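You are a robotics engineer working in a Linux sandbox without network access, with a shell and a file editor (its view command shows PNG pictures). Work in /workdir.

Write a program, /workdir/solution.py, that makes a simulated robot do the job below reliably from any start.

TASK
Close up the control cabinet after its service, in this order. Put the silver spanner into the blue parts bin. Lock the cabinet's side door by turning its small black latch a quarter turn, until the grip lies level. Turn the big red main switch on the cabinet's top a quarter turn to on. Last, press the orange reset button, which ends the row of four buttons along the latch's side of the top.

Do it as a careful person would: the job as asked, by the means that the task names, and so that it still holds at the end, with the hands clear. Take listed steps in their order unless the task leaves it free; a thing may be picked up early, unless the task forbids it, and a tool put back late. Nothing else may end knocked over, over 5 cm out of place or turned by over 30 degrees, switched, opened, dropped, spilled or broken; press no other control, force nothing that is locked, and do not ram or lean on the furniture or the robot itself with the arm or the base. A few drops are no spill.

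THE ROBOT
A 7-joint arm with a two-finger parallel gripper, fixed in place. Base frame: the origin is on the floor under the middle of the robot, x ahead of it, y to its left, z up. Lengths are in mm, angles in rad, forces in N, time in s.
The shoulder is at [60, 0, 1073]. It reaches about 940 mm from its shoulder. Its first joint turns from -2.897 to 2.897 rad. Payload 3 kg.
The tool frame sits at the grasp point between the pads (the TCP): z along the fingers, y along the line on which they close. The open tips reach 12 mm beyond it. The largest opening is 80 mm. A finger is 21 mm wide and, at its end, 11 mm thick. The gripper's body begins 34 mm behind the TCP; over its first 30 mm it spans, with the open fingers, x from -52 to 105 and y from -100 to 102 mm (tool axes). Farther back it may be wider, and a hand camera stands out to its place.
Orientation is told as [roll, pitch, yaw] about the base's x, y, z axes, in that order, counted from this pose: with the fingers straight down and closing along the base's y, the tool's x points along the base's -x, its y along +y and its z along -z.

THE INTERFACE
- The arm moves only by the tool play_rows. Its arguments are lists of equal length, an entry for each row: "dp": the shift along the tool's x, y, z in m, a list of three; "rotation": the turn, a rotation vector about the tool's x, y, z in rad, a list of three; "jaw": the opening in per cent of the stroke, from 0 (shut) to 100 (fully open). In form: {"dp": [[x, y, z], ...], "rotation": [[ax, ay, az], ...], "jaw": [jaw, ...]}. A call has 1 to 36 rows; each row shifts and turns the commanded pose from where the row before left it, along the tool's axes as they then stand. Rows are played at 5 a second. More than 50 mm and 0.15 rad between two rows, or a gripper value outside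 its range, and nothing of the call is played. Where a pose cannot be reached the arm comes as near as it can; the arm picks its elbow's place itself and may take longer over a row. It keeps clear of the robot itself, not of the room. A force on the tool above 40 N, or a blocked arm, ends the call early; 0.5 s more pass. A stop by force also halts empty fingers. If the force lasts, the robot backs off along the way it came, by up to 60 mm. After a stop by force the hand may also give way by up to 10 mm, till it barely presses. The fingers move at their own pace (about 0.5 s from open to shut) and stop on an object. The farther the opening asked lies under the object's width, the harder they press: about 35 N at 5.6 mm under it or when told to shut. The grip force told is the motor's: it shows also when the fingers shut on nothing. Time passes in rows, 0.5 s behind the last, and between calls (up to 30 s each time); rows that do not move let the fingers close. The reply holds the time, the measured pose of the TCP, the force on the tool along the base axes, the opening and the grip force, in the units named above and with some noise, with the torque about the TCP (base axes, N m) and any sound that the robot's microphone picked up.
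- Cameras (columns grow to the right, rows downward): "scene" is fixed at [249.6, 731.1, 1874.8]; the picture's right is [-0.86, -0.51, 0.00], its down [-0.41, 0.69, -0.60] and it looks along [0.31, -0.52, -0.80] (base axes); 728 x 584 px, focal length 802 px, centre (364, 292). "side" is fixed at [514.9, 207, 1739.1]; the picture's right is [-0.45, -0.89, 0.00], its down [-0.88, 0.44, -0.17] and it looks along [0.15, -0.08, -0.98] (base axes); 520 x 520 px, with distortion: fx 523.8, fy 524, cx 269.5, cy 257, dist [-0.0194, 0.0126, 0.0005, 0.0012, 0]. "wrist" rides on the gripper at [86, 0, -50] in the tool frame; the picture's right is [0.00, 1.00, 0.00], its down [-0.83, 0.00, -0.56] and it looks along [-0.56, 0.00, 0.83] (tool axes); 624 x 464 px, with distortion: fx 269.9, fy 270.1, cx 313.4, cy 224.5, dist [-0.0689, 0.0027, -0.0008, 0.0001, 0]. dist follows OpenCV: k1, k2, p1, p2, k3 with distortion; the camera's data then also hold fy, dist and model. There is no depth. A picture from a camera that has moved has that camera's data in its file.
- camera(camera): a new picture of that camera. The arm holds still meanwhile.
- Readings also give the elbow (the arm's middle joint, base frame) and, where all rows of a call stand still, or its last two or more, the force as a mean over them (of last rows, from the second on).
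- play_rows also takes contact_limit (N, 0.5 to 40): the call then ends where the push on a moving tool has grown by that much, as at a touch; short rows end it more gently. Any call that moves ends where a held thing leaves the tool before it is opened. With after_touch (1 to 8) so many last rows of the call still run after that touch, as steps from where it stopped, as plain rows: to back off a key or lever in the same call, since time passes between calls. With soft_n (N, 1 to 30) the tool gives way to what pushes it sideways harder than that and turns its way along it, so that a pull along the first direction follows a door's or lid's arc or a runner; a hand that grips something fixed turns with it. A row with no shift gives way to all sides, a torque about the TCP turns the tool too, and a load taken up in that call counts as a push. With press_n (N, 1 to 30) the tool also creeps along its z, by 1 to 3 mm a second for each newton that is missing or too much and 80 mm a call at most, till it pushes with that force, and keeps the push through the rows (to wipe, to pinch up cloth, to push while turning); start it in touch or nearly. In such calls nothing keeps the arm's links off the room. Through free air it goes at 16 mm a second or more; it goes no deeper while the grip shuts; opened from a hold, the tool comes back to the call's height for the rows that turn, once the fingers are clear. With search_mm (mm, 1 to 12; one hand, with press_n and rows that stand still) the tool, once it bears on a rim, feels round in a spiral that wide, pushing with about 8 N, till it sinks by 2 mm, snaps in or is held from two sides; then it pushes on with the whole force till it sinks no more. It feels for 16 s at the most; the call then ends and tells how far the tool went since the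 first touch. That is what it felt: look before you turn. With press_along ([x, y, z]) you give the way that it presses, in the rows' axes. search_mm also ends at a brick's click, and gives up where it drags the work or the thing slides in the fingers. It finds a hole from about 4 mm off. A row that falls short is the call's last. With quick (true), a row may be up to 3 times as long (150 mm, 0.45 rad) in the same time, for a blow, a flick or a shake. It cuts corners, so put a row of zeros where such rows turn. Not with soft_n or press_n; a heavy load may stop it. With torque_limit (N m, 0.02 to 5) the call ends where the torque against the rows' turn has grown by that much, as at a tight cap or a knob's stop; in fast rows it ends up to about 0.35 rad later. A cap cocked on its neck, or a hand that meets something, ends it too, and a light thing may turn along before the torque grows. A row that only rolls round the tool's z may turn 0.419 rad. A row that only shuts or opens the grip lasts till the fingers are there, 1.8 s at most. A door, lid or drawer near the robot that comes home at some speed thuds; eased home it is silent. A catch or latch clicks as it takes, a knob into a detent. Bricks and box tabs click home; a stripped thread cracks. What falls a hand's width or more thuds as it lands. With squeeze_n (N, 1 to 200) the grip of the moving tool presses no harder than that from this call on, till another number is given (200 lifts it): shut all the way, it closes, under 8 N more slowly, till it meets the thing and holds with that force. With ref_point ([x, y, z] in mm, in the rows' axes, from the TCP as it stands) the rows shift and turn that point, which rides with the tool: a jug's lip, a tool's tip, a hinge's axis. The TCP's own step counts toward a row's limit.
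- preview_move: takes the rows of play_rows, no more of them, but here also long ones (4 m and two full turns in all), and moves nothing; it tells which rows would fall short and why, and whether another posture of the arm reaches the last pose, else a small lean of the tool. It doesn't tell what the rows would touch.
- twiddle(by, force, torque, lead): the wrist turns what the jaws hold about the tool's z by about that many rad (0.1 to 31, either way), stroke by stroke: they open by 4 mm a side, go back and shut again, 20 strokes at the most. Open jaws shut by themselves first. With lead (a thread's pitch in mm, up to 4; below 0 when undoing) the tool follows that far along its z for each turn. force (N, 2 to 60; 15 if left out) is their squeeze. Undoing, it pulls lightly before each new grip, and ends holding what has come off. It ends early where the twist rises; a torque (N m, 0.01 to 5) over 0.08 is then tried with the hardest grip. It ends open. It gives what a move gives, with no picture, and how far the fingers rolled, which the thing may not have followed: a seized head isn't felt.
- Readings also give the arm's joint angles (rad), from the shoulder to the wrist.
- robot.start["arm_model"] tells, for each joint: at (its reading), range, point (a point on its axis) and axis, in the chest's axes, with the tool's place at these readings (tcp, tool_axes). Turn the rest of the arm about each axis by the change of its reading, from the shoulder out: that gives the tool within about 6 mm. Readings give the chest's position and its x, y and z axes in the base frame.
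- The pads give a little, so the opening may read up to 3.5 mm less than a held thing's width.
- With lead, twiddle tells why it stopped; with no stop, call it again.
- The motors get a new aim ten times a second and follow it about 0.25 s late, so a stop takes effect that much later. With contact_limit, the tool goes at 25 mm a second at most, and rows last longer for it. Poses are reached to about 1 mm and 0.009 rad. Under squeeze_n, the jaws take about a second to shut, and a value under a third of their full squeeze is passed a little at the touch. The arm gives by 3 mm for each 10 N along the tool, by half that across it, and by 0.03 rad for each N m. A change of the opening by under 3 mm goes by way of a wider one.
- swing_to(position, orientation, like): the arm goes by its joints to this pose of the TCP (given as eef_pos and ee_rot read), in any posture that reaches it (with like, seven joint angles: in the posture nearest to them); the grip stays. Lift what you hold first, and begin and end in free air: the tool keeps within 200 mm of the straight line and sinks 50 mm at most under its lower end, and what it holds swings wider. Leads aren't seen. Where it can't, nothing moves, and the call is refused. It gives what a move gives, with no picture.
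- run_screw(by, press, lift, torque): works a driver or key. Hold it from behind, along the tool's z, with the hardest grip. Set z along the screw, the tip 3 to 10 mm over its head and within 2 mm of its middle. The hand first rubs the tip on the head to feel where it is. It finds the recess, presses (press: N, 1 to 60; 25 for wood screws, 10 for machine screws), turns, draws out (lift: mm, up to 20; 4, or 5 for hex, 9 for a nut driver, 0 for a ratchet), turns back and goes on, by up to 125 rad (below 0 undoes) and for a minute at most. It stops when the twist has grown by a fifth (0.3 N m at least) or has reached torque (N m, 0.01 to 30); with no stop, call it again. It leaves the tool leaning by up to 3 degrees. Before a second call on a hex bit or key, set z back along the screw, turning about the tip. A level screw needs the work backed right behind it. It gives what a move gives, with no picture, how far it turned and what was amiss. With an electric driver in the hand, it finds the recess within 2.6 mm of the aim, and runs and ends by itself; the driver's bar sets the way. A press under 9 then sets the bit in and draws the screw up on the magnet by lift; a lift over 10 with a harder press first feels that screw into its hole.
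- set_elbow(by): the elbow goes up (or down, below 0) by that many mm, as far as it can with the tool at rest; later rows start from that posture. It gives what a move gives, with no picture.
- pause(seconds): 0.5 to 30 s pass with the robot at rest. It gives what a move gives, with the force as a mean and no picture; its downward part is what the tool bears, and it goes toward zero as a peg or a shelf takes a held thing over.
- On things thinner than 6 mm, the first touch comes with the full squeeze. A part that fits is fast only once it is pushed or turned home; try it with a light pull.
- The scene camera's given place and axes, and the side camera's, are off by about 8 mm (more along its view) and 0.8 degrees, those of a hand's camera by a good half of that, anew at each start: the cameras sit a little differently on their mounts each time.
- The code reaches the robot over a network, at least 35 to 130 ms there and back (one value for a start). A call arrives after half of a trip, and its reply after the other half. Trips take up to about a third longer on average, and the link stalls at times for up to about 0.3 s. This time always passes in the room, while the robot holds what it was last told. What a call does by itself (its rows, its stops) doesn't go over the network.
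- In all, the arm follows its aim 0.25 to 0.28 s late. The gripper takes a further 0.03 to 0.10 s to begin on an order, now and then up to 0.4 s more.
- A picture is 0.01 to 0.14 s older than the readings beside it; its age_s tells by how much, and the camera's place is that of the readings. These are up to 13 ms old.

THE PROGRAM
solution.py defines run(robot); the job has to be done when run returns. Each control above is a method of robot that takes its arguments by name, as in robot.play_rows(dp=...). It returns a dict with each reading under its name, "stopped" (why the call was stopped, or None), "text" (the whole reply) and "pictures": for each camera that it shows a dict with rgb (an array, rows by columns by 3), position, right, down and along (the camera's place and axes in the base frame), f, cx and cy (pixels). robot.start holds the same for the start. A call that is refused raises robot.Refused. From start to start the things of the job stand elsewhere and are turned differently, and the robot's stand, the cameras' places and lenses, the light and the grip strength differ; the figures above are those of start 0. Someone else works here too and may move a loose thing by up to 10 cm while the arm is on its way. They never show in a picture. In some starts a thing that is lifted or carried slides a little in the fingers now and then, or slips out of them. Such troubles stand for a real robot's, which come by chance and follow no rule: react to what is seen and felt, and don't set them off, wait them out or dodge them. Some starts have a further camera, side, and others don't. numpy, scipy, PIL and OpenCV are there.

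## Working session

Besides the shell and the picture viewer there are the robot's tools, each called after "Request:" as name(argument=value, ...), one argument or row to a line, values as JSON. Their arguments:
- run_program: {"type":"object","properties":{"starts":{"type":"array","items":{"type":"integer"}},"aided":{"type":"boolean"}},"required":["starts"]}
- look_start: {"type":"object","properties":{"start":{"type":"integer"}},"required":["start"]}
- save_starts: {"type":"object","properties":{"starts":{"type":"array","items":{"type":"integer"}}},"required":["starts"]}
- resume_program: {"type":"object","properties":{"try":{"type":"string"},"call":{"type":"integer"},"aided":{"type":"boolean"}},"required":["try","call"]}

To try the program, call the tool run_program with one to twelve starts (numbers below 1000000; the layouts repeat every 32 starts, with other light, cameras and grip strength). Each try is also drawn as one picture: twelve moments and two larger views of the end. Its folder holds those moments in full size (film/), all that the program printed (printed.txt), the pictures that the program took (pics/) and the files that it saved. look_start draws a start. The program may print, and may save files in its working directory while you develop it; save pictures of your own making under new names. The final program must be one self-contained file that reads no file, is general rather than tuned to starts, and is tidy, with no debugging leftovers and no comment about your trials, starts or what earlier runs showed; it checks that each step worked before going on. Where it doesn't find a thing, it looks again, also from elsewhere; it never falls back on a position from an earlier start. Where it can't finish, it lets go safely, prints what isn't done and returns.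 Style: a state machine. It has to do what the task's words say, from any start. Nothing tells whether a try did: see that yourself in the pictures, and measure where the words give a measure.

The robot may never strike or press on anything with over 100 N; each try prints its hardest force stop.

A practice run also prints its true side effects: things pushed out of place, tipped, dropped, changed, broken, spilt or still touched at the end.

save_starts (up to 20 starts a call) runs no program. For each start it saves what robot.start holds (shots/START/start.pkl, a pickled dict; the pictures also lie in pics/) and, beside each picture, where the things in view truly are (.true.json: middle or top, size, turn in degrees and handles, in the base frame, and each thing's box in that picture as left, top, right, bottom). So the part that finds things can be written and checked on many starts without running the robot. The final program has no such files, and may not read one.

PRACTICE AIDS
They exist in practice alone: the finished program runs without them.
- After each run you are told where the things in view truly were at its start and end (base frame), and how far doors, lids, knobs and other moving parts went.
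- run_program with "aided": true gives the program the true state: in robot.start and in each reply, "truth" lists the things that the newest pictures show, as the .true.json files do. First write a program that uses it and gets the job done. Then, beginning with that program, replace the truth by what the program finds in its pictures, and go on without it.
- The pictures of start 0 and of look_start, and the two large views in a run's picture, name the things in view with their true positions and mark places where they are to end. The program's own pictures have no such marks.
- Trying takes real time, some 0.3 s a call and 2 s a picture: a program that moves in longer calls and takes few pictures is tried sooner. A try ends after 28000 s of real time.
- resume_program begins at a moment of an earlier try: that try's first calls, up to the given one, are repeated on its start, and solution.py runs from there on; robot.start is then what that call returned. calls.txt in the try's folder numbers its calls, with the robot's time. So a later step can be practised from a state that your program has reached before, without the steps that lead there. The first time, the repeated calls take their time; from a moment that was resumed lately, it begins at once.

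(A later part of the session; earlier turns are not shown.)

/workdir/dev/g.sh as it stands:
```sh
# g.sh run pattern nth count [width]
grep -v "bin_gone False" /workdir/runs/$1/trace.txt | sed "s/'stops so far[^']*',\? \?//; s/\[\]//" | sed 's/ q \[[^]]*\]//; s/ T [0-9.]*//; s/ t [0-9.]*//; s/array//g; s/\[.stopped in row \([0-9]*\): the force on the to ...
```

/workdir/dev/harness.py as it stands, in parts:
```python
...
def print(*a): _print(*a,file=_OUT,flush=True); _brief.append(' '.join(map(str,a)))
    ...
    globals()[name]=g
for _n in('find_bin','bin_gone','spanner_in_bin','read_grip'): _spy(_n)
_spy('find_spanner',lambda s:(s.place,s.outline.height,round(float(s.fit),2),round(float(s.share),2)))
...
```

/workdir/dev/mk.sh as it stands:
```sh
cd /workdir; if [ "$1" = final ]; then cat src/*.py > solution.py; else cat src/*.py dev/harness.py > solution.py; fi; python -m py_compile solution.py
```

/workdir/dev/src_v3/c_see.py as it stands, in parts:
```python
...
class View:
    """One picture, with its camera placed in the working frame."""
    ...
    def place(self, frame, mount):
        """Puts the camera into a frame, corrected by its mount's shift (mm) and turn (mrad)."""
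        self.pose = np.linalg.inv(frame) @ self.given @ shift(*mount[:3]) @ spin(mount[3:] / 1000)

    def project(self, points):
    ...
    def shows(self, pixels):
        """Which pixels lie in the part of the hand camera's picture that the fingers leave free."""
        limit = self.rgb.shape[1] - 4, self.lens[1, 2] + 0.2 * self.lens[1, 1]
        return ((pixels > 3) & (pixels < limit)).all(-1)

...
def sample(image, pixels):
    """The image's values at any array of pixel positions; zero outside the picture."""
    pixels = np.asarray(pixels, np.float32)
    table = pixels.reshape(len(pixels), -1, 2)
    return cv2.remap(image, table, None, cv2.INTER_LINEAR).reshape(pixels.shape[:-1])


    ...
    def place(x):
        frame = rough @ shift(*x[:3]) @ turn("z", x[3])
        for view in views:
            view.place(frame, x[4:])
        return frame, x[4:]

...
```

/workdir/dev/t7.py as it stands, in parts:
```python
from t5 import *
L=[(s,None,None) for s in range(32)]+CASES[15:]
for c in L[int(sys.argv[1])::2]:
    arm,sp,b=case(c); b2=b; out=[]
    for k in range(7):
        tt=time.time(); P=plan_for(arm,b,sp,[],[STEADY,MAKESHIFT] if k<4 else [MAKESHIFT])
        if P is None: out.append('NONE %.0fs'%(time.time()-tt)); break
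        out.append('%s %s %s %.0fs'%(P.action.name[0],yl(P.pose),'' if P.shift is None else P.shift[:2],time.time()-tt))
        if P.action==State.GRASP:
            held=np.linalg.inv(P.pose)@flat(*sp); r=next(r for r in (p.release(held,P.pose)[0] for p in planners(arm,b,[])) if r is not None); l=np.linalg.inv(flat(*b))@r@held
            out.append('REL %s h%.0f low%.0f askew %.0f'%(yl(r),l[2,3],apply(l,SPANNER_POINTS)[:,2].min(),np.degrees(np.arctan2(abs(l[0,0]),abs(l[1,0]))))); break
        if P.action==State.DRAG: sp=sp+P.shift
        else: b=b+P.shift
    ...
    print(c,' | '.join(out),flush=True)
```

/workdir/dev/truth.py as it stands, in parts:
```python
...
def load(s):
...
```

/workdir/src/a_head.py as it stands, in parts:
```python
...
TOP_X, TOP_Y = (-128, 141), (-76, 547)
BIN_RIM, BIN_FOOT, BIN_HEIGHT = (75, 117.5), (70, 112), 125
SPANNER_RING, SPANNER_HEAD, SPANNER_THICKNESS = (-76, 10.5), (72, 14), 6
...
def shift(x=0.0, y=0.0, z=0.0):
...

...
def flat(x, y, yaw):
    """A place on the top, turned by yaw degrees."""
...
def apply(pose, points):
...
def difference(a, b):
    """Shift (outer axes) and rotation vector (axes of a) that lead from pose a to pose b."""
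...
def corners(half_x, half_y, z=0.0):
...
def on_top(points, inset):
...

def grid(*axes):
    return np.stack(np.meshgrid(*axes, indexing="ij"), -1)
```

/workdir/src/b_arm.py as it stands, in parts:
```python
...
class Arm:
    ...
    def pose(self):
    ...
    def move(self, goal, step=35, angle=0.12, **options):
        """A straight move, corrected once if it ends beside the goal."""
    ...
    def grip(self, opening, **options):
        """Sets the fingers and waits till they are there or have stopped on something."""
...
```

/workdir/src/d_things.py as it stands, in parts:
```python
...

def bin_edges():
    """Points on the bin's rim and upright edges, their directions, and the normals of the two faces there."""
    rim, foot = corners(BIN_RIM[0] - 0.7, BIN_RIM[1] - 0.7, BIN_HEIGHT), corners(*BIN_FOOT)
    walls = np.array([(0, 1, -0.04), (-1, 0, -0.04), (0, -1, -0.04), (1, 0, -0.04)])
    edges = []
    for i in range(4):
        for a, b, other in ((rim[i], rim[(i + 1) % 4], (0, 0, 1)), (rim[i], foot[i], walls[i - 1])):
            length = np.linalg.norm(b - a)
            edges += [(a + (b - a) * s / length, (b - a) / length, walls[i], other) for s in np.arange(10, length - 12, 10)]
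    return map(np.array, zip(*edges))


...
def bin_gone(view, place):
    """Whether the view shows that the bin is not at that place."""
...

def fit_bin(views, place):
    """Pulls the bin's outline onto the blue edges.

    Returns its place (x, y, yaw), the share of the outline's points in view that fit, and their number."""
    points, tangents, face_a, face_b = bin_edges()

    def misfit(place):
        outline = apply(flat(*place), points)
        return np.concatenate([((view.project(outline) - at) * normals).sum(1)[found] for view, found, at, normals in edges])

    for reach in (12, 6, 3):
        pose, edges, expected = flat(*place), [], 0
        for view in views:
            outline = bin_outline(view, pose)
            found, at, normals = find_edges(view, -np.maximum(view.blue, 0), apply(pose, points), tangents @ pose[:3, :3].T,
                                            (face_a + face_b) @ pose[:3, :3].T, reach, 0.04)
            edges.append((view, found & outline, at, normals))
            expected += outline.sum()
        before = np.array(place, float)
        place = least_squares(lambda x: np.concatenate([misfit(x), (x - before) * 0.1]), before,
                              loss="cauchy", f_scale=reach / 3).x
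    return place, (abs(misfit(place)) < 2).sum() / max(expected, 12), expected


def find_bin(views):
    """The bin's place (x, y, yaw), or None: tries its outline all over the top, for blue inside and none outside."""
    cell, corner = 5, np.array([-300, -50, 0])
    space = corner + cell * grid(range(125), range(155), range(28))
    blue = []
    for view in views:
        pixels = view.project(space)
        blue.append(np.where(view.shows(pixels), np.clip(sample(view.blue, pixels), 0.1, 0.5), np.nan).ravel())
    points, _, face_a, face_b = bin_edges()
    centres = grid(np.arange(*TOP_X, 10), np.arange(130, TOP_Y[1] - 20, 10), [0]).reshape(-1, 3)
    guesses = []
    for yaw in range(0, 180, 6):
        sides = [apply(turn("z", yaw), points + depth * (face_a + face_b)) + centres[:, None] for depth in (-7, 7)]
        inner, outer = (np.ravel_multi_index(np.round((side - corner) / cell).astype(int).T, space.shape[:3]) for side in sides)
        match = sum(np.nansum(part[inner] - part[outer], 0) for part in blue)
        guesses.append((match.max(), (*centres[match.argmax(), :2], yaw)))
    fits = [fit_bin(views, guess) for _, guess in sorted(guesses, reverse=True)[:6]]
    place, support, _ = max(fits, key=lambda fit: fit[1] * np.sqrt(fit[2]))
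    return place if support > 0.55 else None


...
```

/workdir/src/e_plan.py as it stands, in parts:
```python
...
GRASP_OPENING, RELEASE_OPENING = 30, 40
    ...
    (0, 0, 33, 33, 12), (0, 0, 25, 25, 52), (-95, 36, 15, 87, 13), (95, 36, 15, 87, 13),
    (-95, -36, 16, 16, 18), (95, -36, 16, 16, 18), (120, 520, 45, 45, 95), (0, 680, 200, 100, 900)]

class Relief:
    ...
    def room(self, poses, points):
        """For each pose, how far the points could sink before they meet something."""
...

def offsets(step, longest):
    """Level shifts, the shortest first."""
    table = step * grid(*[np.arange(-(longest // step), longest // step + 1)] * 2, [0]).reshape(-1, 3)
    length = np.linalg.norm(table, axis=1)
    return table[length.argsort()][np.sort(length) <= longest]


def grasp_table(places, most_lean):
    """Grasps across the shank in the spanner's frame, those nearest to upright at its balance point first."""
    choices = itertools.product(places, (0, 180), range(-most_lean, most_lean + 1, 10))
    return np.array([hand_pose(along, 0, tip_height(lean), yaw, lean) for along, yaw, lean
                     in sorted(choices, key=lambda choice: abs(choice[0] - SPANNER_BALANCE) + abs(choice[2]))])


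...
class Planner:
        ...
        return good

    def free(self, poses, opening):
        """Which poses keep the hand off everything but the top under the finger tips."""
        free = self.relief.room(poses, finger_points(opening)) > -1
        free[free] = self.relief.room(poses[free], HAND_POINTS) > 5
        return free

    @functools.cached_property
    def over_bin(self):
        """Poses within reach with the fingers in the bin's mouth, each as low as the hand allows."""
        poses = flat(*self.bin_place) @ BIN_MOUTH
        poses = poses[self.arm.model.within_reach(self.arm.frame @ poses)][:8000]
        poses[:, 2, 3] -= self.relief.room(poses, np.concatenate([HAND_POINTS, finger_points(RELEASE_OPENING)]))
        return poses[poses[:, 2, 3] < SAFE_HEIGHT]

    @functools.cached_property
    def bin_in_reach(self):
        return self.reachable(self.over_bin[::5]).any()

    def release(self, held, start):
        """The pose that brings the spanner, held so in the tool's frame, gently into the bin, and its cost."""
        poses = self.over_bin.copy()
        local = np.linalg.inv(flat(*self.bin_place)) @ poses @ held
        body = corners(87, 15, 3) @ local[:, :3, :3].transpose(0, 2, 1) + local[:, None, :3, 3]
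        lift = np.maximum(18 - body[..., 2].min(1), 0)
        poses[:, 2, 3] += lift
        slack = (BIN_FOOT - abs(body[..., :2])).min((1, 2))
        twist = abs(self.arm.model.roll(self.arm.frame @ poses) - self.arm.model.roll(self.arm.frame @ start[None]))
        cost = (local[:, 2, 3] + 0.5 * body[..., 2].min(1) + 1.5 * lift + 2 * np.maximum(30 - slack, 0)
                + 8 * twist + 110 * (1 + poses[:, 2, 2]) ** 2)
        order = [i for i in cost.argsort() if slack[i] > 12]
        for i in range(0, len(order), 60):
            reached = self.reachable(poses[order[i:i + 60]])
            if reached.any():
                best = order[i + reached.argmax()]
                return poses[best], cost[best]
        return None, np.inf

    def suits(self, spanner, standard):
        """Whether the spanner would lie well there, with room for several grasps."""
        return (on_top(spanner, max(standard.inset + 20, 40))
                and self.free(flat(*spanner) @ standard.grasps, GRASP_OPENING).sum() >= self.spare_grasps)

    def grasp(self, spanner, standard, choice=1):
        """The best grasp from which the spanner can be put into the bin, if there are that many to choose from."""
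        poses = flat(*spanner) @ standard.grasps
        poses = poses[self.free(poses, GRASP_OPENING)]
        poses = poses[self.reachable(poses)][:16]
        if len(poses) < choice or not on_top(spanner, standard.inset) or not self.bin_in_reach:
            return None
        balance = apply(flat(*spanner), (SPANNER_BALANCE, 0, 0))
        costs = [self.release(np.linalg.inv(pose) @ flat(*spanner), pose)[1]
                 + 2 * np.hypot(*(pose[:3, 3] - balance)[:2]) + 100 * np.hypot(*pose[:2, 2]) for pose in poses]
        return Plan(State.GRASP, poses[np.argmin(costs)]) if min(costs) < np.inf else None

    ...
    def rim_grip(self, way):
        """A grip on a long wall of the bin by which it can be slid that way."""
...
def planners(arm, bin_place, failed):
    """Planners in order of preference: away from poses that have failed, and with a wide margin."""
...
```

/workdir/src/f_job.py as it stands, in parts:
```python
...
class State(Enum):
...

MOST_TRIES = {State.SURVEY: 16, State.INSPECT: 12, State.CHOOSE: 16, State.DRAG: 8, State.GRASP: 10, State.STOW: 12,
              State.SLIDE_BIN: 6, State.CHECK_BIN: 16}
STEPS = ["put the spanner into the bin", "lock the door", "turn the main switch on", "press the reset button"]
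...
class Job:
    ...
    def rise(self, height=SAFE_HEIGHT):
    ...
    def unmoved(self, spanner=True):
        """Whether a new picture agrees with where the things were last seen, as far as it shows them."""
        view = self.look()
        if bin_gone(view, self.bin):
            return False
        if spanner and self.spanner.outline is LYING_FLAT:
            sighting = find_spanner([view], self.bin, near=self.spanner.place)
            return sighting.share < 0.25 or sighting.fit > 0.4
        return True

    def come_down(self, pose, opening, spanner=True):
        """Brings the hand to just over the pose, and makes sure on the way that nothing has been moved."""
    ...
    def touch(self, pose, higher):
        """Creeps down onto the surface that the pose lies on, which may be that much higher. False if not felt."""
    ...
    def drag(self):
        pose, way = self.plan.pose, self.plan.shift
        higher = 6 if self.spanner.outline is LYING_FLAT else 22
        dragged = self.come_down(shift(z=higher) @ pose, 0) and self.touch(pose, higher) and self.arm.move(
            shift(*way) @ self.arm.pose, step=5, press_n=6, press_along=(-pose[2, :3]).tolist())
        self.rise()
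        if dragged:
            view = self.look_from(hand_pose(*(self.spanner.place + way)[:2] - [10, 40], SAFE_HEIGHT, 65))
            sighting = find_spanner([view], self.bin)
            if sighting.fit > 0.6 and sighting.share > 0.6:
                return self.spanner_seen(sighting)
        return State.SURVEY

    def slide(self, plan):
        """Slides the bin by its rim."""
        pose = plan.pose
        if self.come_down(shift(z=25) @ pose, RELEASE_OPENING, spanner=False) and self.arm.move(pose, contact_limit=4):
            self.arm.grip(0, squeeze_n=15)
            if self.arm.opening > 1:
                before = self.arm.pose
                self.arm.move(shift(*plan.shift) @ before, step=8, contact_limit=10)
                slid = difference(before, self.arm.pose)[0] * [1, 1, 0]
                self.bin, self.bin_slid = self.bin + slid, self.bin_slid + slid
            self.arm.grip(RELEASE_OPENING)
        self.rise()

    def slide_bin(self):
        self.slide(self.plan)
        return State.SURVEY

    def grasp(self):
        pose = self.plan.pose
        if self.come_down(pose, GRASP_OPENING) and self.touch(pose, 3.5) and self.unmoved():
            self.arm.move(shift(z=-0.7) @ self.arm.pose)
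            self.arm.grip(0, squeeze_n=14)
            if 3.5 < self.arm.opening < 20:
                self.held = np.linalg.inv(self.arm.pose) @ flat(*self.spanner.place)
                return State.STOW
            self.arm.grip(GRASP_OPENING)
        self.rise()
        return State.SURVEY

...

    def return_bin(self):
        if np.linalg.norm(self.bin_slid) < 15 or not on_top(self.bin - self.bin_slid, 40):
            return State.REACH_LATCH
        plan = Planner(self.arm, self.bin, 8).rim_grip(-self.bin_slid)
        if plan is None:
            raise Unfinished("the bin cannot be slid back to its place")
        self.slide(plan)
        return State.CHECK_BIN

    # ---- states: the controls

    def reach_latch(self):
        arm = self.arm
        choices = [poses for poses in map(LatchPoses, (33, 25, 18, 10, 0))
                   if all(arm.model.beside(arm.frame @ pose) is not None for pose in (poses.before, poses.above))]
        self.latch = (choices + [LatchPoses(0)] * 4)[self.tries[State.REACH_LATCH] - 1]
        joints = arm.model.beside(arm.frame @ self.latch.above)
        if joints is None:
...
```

```bash
cd /workdir && cp -r src dev/src_v4 && cat > dev/e1.py <<'E'
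import sys; sys.path.insert(0,'dev'); from ed import *
sub(A,"BIN_RIM, BIN_FOOT, BIN_HEIGHT = (75, 117.5), (70, 112), 125","BIN_RIM, BIN_FOOT, BIN_HEIGHT, BIN_LIP = (75, 117.5), (70, 112), 125, 71")
sub(P,"(120, 520, 45, 45, 95)","(118, 514, 48, 51, 95)")
sub(J,"self.arm.move(shift(z=-0.7) @ self.arm.pose)\n            self.arm.grip(0, squeeze_n=14)","self.arm.move(shift(z=-0.3) @ self.arm.pose)\n            self.arm.grip(0, squeeze_n=20)")
cut(D,"def bin_edges():","def fit_bin(",'''@functools.cache
def bin_edges():
    """Points on the bin's upper and upright edges, their directions, and the normals of the two faces there.

    In the bin's frame, the end with the low lip lies toward -y."""
    rim, foot = corners(BIN_RIM[0] - 0.7, BIN_RIM[1] - 0.7, BIN_HEIGHT), corners(*BIN_FOOT)
    lip = foot + (rim - foot) * BIN_LIP / BIN_HEIGHT
    walls = np.array([(0, 1, -0.04), (-1, 0, -0.04), (0, -1, -0.04), (1, 0, -0.04)])
    edges = []
    for i, top in enumerate((rim, rim, lip, rim)):
        for a, b, other in ((top[i], top[(i + 1) % 4], (0, 0, 1)), (rim[i], foot[i], walls[i - 1])):
            length = np.linalg.norm(b - a)
            along = (b - a) / length
            edges += [(a + along * s, along, walls[i], other) for s in np.arange(10, length - 12, 10)]
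    return tuple(map(np.array, zip(*edges)))


def bin_outline(view, pose):
    """Which of the bin's edge points are on its outline in that view, and in the picture."""
    points, _, face_a, face_b = bin_edges()
    sight = apply(np.linalg.inv(pose), view.pose[:3, 3]) - points
    return ((sight * face_a).sum(1) * (sight * face_b).sum(1) < 0) & view.shows(view.project(apply(pose, points)))


def bin_votes(view, place):
    """For each point of the outline in view, 1 if it has blue inside and none outside, else -1."""
    pose, (points, _, face_a, face_b) = flat(*place), bin_edges()
    inner, outer = (sample(view.blue, view.project(apply(pose, points + depth * (face_a + face_b))))
                    for depth in (-6, 6))
    return np.where(inner - np.maximum(outer, 0) > 0.15, 1, -1)[bin_outline(view, pose)]


def bin_moved(view, place):
    """Whether the view shows no bin at that place, or shows it more clearly somewhere beside it."""
    votes = bin_votes(view, place)
    beside = max(bin_votes(view, place + way).sum() for way in offsets(8, 80) if np.linalg.norm(way) > 15)
    return (len(votes) >= 12 and votes.mean() < -0.1) or beside > max(votes.sum(), 0) + 6


''')
sub(D,"for yaw in range(0, 180, 6):","for yaw in range(0, 360, 6):")
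sub(D,"sorted(guesses, reverse=True)[:6]]\n    place, support","sorted(guesses, reverse=True)[:8]]\n    place, support")
sub(J,"bin_gone(view","bin_moved(view")
s=open(P).read(); i=s.index("def offsets("); j=s.index("def grasp_table("); blk=s[i:j]; open(P,'w').write(s[:i]+s[j:])
sub(A,"def grid(*axes):\n    return np.stack(np.meshgrid(*axes, indexing=\"ij\"), -1)\n\n\n","def grid(*axes):\n    return np.stack(np.meshgrid(*axes, indexing=\"ij\"), -1)\n\n\n"+blk)
E
python dev/e1.py && sed -i "s/'bin_gone'/'bin_moved'/" dev/harness.py && sed -i 's/bin_gone/bin_moved/' dev/g.sh && python --version && cat > dev/t11.py <<'E'
import pickle,sys,glob,time
exec(''.join(open(f'/workdir/src/{f}.py').read() for f in('a_head','b_arm','c_see','d_things','e_plan')))
rng=np.random.default_rng(0); R={}
for r in sorted(glob.glob('/workdir/runs/02[45]_*')):
  L=pickle.load(open(f'{r}/log.pkl','rb')); t=None
  for k,e in enumerate(L):
    t=e['truth'].get('parts bin',t)
    if e['caller']=='unmoved' and t:
        F=L[-1]['frame']; v=View(e['pic']); v.place(F,L[-1]['mount'])
        c=apply(np.linalg.inv(F),t['centre']); pl=np.array([c[0],c[1],t['yaw']-np.degrees(np.arctan2(F[1,0],F[0,0]))])
        key=(e['state'][:5] if e['state']!='RETURN_BIN' else 'SLIDE','hi' if e['pose'][2,3]>160 else 'lo')
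        out=[]
        for d in(2,30,60):
            a=rng.uniform(0,6.28); p=pl+[d*np.cos(a),d*np.sin(a),rng.normal()*0.5]
            votes=bin_votes(v,p); bes=max(bin_votes(v,p+w).sum() for w in offsets(8,80) if np.linalg.norm(w)>15)
            out.append((len(votes),votes.sum(),bes))
        R.setdefault(key,[]).append((r[-11:],k,out))
pickle.dump(R,open('/workdir/dev/r11.pkl','wb'))
for key,rows in R.items():
    a=np.array([o for _,_,o in rows]); n,s,b=a[...,0],a[...,1],a[...,2]
    old=(n>=12)&(s<-0.1*n)
    print(key,len(rows),'old',old.mean(0).round(2),*[(m,(old|(b>np.maximum(s,0)+m)).mean(0).round(2).tolist()) for m in(2,6,10)])
    print('   ',[(r,k,[int(x) for x in o[0]]) for (r,k,o),f in zip(rows,(old|(b>np.maximum(s,0)+2))[:,0]) if f][:6])
E
time OMP_NUM_THREADS=1 python dev/t11.py
```

```text
Python 3.13.15
('DRAG', 'hi') 23 old [0.   0.74 0.74] (2, [0.22, 0.96, 1.0]) (6, [0.13, 0.96, 1.0]) (10, [0.0, 0.96, 1.0])
    [('025_start12', 13, [5, 5, 11]), ('025_start19', 13, [20, 20, 24]), ('025_start22', 6, [10, 4, 11]), ('025_start22', 32, [15, 9, 16]), ('025_start29', 6, [36, 28, 38])]
('DRAG', 'lo') 23 old [0. 0. 0.] (2, [0.7, 0.74, 0.74]) (6, [0.0, 0.17, 0.22]) (10, [0.0, 0.09, 0.09])
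    [('024_start20', 28, [5, 5, 11]), ('024_start26', 16, [0, 0, 3]), ('024_start30', 7, [0, 0, 4]), ('024_start30', 19, [0, 0, 3]), ('024_start30', 31, [2, 2, 6]), ('025_start13', 7, [1, 1, 6])]
('GRASP', 'hi') 42 old [0.02 0.33 0.55] (2, [0.36, 0.95, 0.93]) (6, [0.12, 0.79, 0.81]) (10, [0.02, 0.62, 0.69])
    [('024_start22', 6, [0, 0, 5]), ('024_start22', 25, [0, 0, 6]), ('024_start22', 54, [12, 6, 16]), ('024_start23', 22, [3, 3, 6]), ('024_start23', 31, [3, 3, 6]), ('024_start23', 40, [2, 2, 6])]
('GRASP', 'lo') 82 old [0.   0.   0.01] (2, [0.22, 0.23, 0.23]) (6, [0.0, 0.06, 0.09]) (10, [0.0, 0.01, 0.02])
    [('024_start20', 10, [7, 7, 11]), ('024_start20', 11, [1, 1, 5]), ('024_start20', 19, [6, 6, 10]), ('024_start20', 20, [1, 1, 5]), ('024_start20', 31, [8, 6, 10]), ('024_start20', 32, [2, 0, 3])]
('STOW', 'hi') 16 old [0.   0.69 0.94] (2, [0.19, 1.0, 1.0]) (6, [0.06, 1.0, 1.0]) (10, [0.0, 1.0, 1.0])
    [('024_start23', 43, [45, 27, 30]), ('025_start20', 19, [41, 33, 40]), ('/025_start4', 16, [51, 29, 32])]
('SLIDE', 'hi') 28 old [0.   0.68 0.79] (2, [0.29, 1.0, 1.0]) (6, [0.11, 1.0, 1.0]) (10, [0.04, 1.0, 1.0])
    [('025_start19', 7, [36, 18, 21]), ('025_start20', 7, [23, 11, 15]), ('025_start20', 22, [22, 14, 22]), ('025_start20', 24, [28, 8, 13]), ('025_start20', 27, [29, 7, 18]), ('025_start20', 28, [22, 6, 14])]
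real	1m23.089s
user	1m21.665s
sys	0m1.344s
```

```bash
cd /workdir && cat > dev/e2.py <<'E'
import sys; sys.path.insert(0,'dev'); from ed import *
sub(D,"max(votes.sum(), 0) + 6","max(votes.sum(), 0) + 11")
cut(J,"    def slide(self, plan):","    def slide_bin(self):",'''    def slide(self, plan):
        """Slides the bin by its rim, raised a little so that its foot does not dig in."""
        arm, pose = self.arm, plan.pose
        if self.come_down(shift(z=25) @ pose, RELEASE_OPENING, spanner=False) and arm.move(pose, contact_limit=4):
            arm.grip(0, squeeze_n=15)
            if arm.opening > 1:
                before = arm.pose
                arm.move(shift(z=3) @ before)
                arm.move(shift(*plan.shift) @ arm.pose, step=8, contact_limit=10)
                slid = difference(before, arm.pose)[0] * [1, 1, 0]
                self.bin, self.bin_slid = self.bin + slid, self.bin_slid + slid
                arm.move(shift(*slid) @ before)
            arm.grip(RELEASE_OPENING)
        self.rise()

''')
cut(J,"    def return_bin(self):","    # ---- states: the controls",'''    def return_bin(self):
        """Slides the bin back if it had to make room. The other steps do not depend on it."""
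        tries = self.tries[State.RETURN_BIN]
        if np.linalg.norm(self.bin_slid) < (15 if tries == 1 else 30) or not on_top(self.bin - self.bin_slid, 40):
            return State.REACH_LATCH
        plans = (planner.rim_grip(-self.bin_slid) for planner in planners(self.arm, self.bin, self.failed_poses))
        plan = next(filter(None, plans), None)
        if plan is None or tries == MOST_TRIES[State.RETURN_BIN]:
            print("Not done: slide the bin back to its place.")
            return State.REACH_LATCH
        self.failed_poses.append(plan.pose)
        self.slide(plan)
        return State.CHECK_BIN

''')
sub(J,"State.SLIDE_BIN: 6, State.CHECK_BIN: 16}","State.SLIDE_BIN: 6, State.CHECK_BIN: 16, State.RETURN_BIN: 5}")
cut(J,"        dragged = self.come_down(","    def slide(self, plan):",'''        if self.come_down(shift(z=higher) @ pose, 0) and self.touch(pose, higher):
            self.arm.move(shift(*way) @ self.arm.pose, step=5, press_n=6, press_along=(-pose[2, :3]).tolist())
        self.rise()
        return State.SURVEY

''')
sub(J,"{State.SURVEY: 16, State.INSPECT: 12, State.CHOOSE: 16,","{State.SURVEY: 24, State.INSPECT: 16, State.CHOOSE: 20,")
E
python dev/e2.py && sh dev/mk.sh && cd dev && (time OMP_NUM_THREADS=1 python t7.py 0) 2>&1 | tail -45 | cut -c1-150
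```

```text
(0, None, None) D [ 69. 217.  18.] y87 l0 r0 [-10 -60] 2s | G [ 43. 162.  12.] y162 l0 r0  1s | REL [ 37. 340. 126.] y-166 l-40 r0 h119 low63 askew 14
(2, None, None) G [-36. 201.  12.] y-150 l0 r0  2s | REL [-20. 396. 123.] y-179 l-40 r0 h116 low60 askew 14
(4, None, None) S [-58. 279. 113.] y96 l20 r-0 [-45  60] 2s | G [ 51. 196.  15.] y180 l-20 r0  1s | REL [-34. 371. 130.] y96 l50 r-0 h128 low46 askew 
(6, None, None) D [  3. 165.  18.] y30 l0 r0 [-20 -20] 2s | G [-14. 145.  15.] y180 l-20 r0  1s | REL [ 64. 294. 130.] y114 l50 r-0 h128 low46 askew 1
(8, None, None) D [-24. 202.  20.] y45 l10 r0 [-60 -50] 2s | G [-31. 146.  12.] y180 l0 r0  1s | REL [-41. 347. 151.] y152 l-30 r-35 h142 low100 askew
(10, None, None) G [  2. 182.  15.] y-144 l-20 r-0  1s | REL [ 57. 356. 123.] y-180 l-40 r0 h108 low78 askew 0
(12, None, None) S [ 53. 234. 113.] y-134 l0 r0 [-105   15] 3s | G [  6. 153.  12.] y180 l0 r0  2s | REL [-62. 342. 111.] y-134 l-20 r-0 h98 low69 ask
(14, None, None) D [-47. 138.  20.] y45 l10 r0 [-70  40] 3s | G [-87. 172.  16.] y-180 l-40 r0  2s | REL [ 52. 265. 119.] y78 l20 r0 h93 low18 askew 0
(16, None, None) G [-45. 189.  12.] y83 l0 r0  1s | REL [-23. 440. 148.] y89 l24 r-17 h136 low99 askew 7
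(18, None, None) G [  6. 159.  15.] y180 l-20 r0  1s | REL [ 31. 343. 149.] y129 l20 r-35 h141 low87 askew 8
(20, None, None) D [-54. 148.  20.] y90 l10 r0 [-30  30] 4s | S [-39. 307. 113.] y90 l0 r0 [45  0] 3s | G [-25. 169.  15.] y-180 l-20 r0  2s | REL [ 6
(22, None, None) D [  7. 155.  20.] y60 l10 r0 [40  0] 3s | G [ 46. 148.  14.] y-0 l10 r0  1s | REL [-54. 370. 117.] y-130 l-30 r0 h108 low52 askew 14
(24, None, None) D [-66. 217.  18.] y32 l0 r0 [ 30 -20] 2s | G [-33. 198.  12.] y-163 l0 r0  1s | REL [  3. 352. 156.] y169 l-30 r-35 h146 low105 aske
(26, None, None) D [ 70. 211.  18.] y74 l0 r0 [-80 -40] 3s | G [-13. 173.  12.] y149 l0 r0  2s | REL [ 14. 353. 138.] y170 l-30 r-18 h129 low83 askew 
(28, None, None) S [-94. 286. 113.] y82 l0 r0 [-30  60] 3s | G [  6. 146.  14.] y-180 l-10 r0  1s | REL [-61. 398. 139.] y85 l20 r-18 h129 low83 askew
(30, None, None) D [ 22. 196.  18.] y60 l0 r0 [-30 -50] 3s | G [  3. 146.  12.] y180 l0 r0  2s | REL [ 25. 347. 117.] y171 l-30 r0 h108 low64 askew 14
(8, None, [12, 420, -126]) NONE 0s
(8, None, [-31, 417, -126]) D [ 19. 200.  20.] y30 l10 r0 [-20 -30] 1s | G [  9. 166.  12.] y180 l0 r0  1s | REL [-55. 385. 163.] y152 l-30 r-35 h153 
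(18, None, [-17, 445, 50]) NONE 0s

real	1m6.928s
user	1m4.565s
sys	0m2.299s
```

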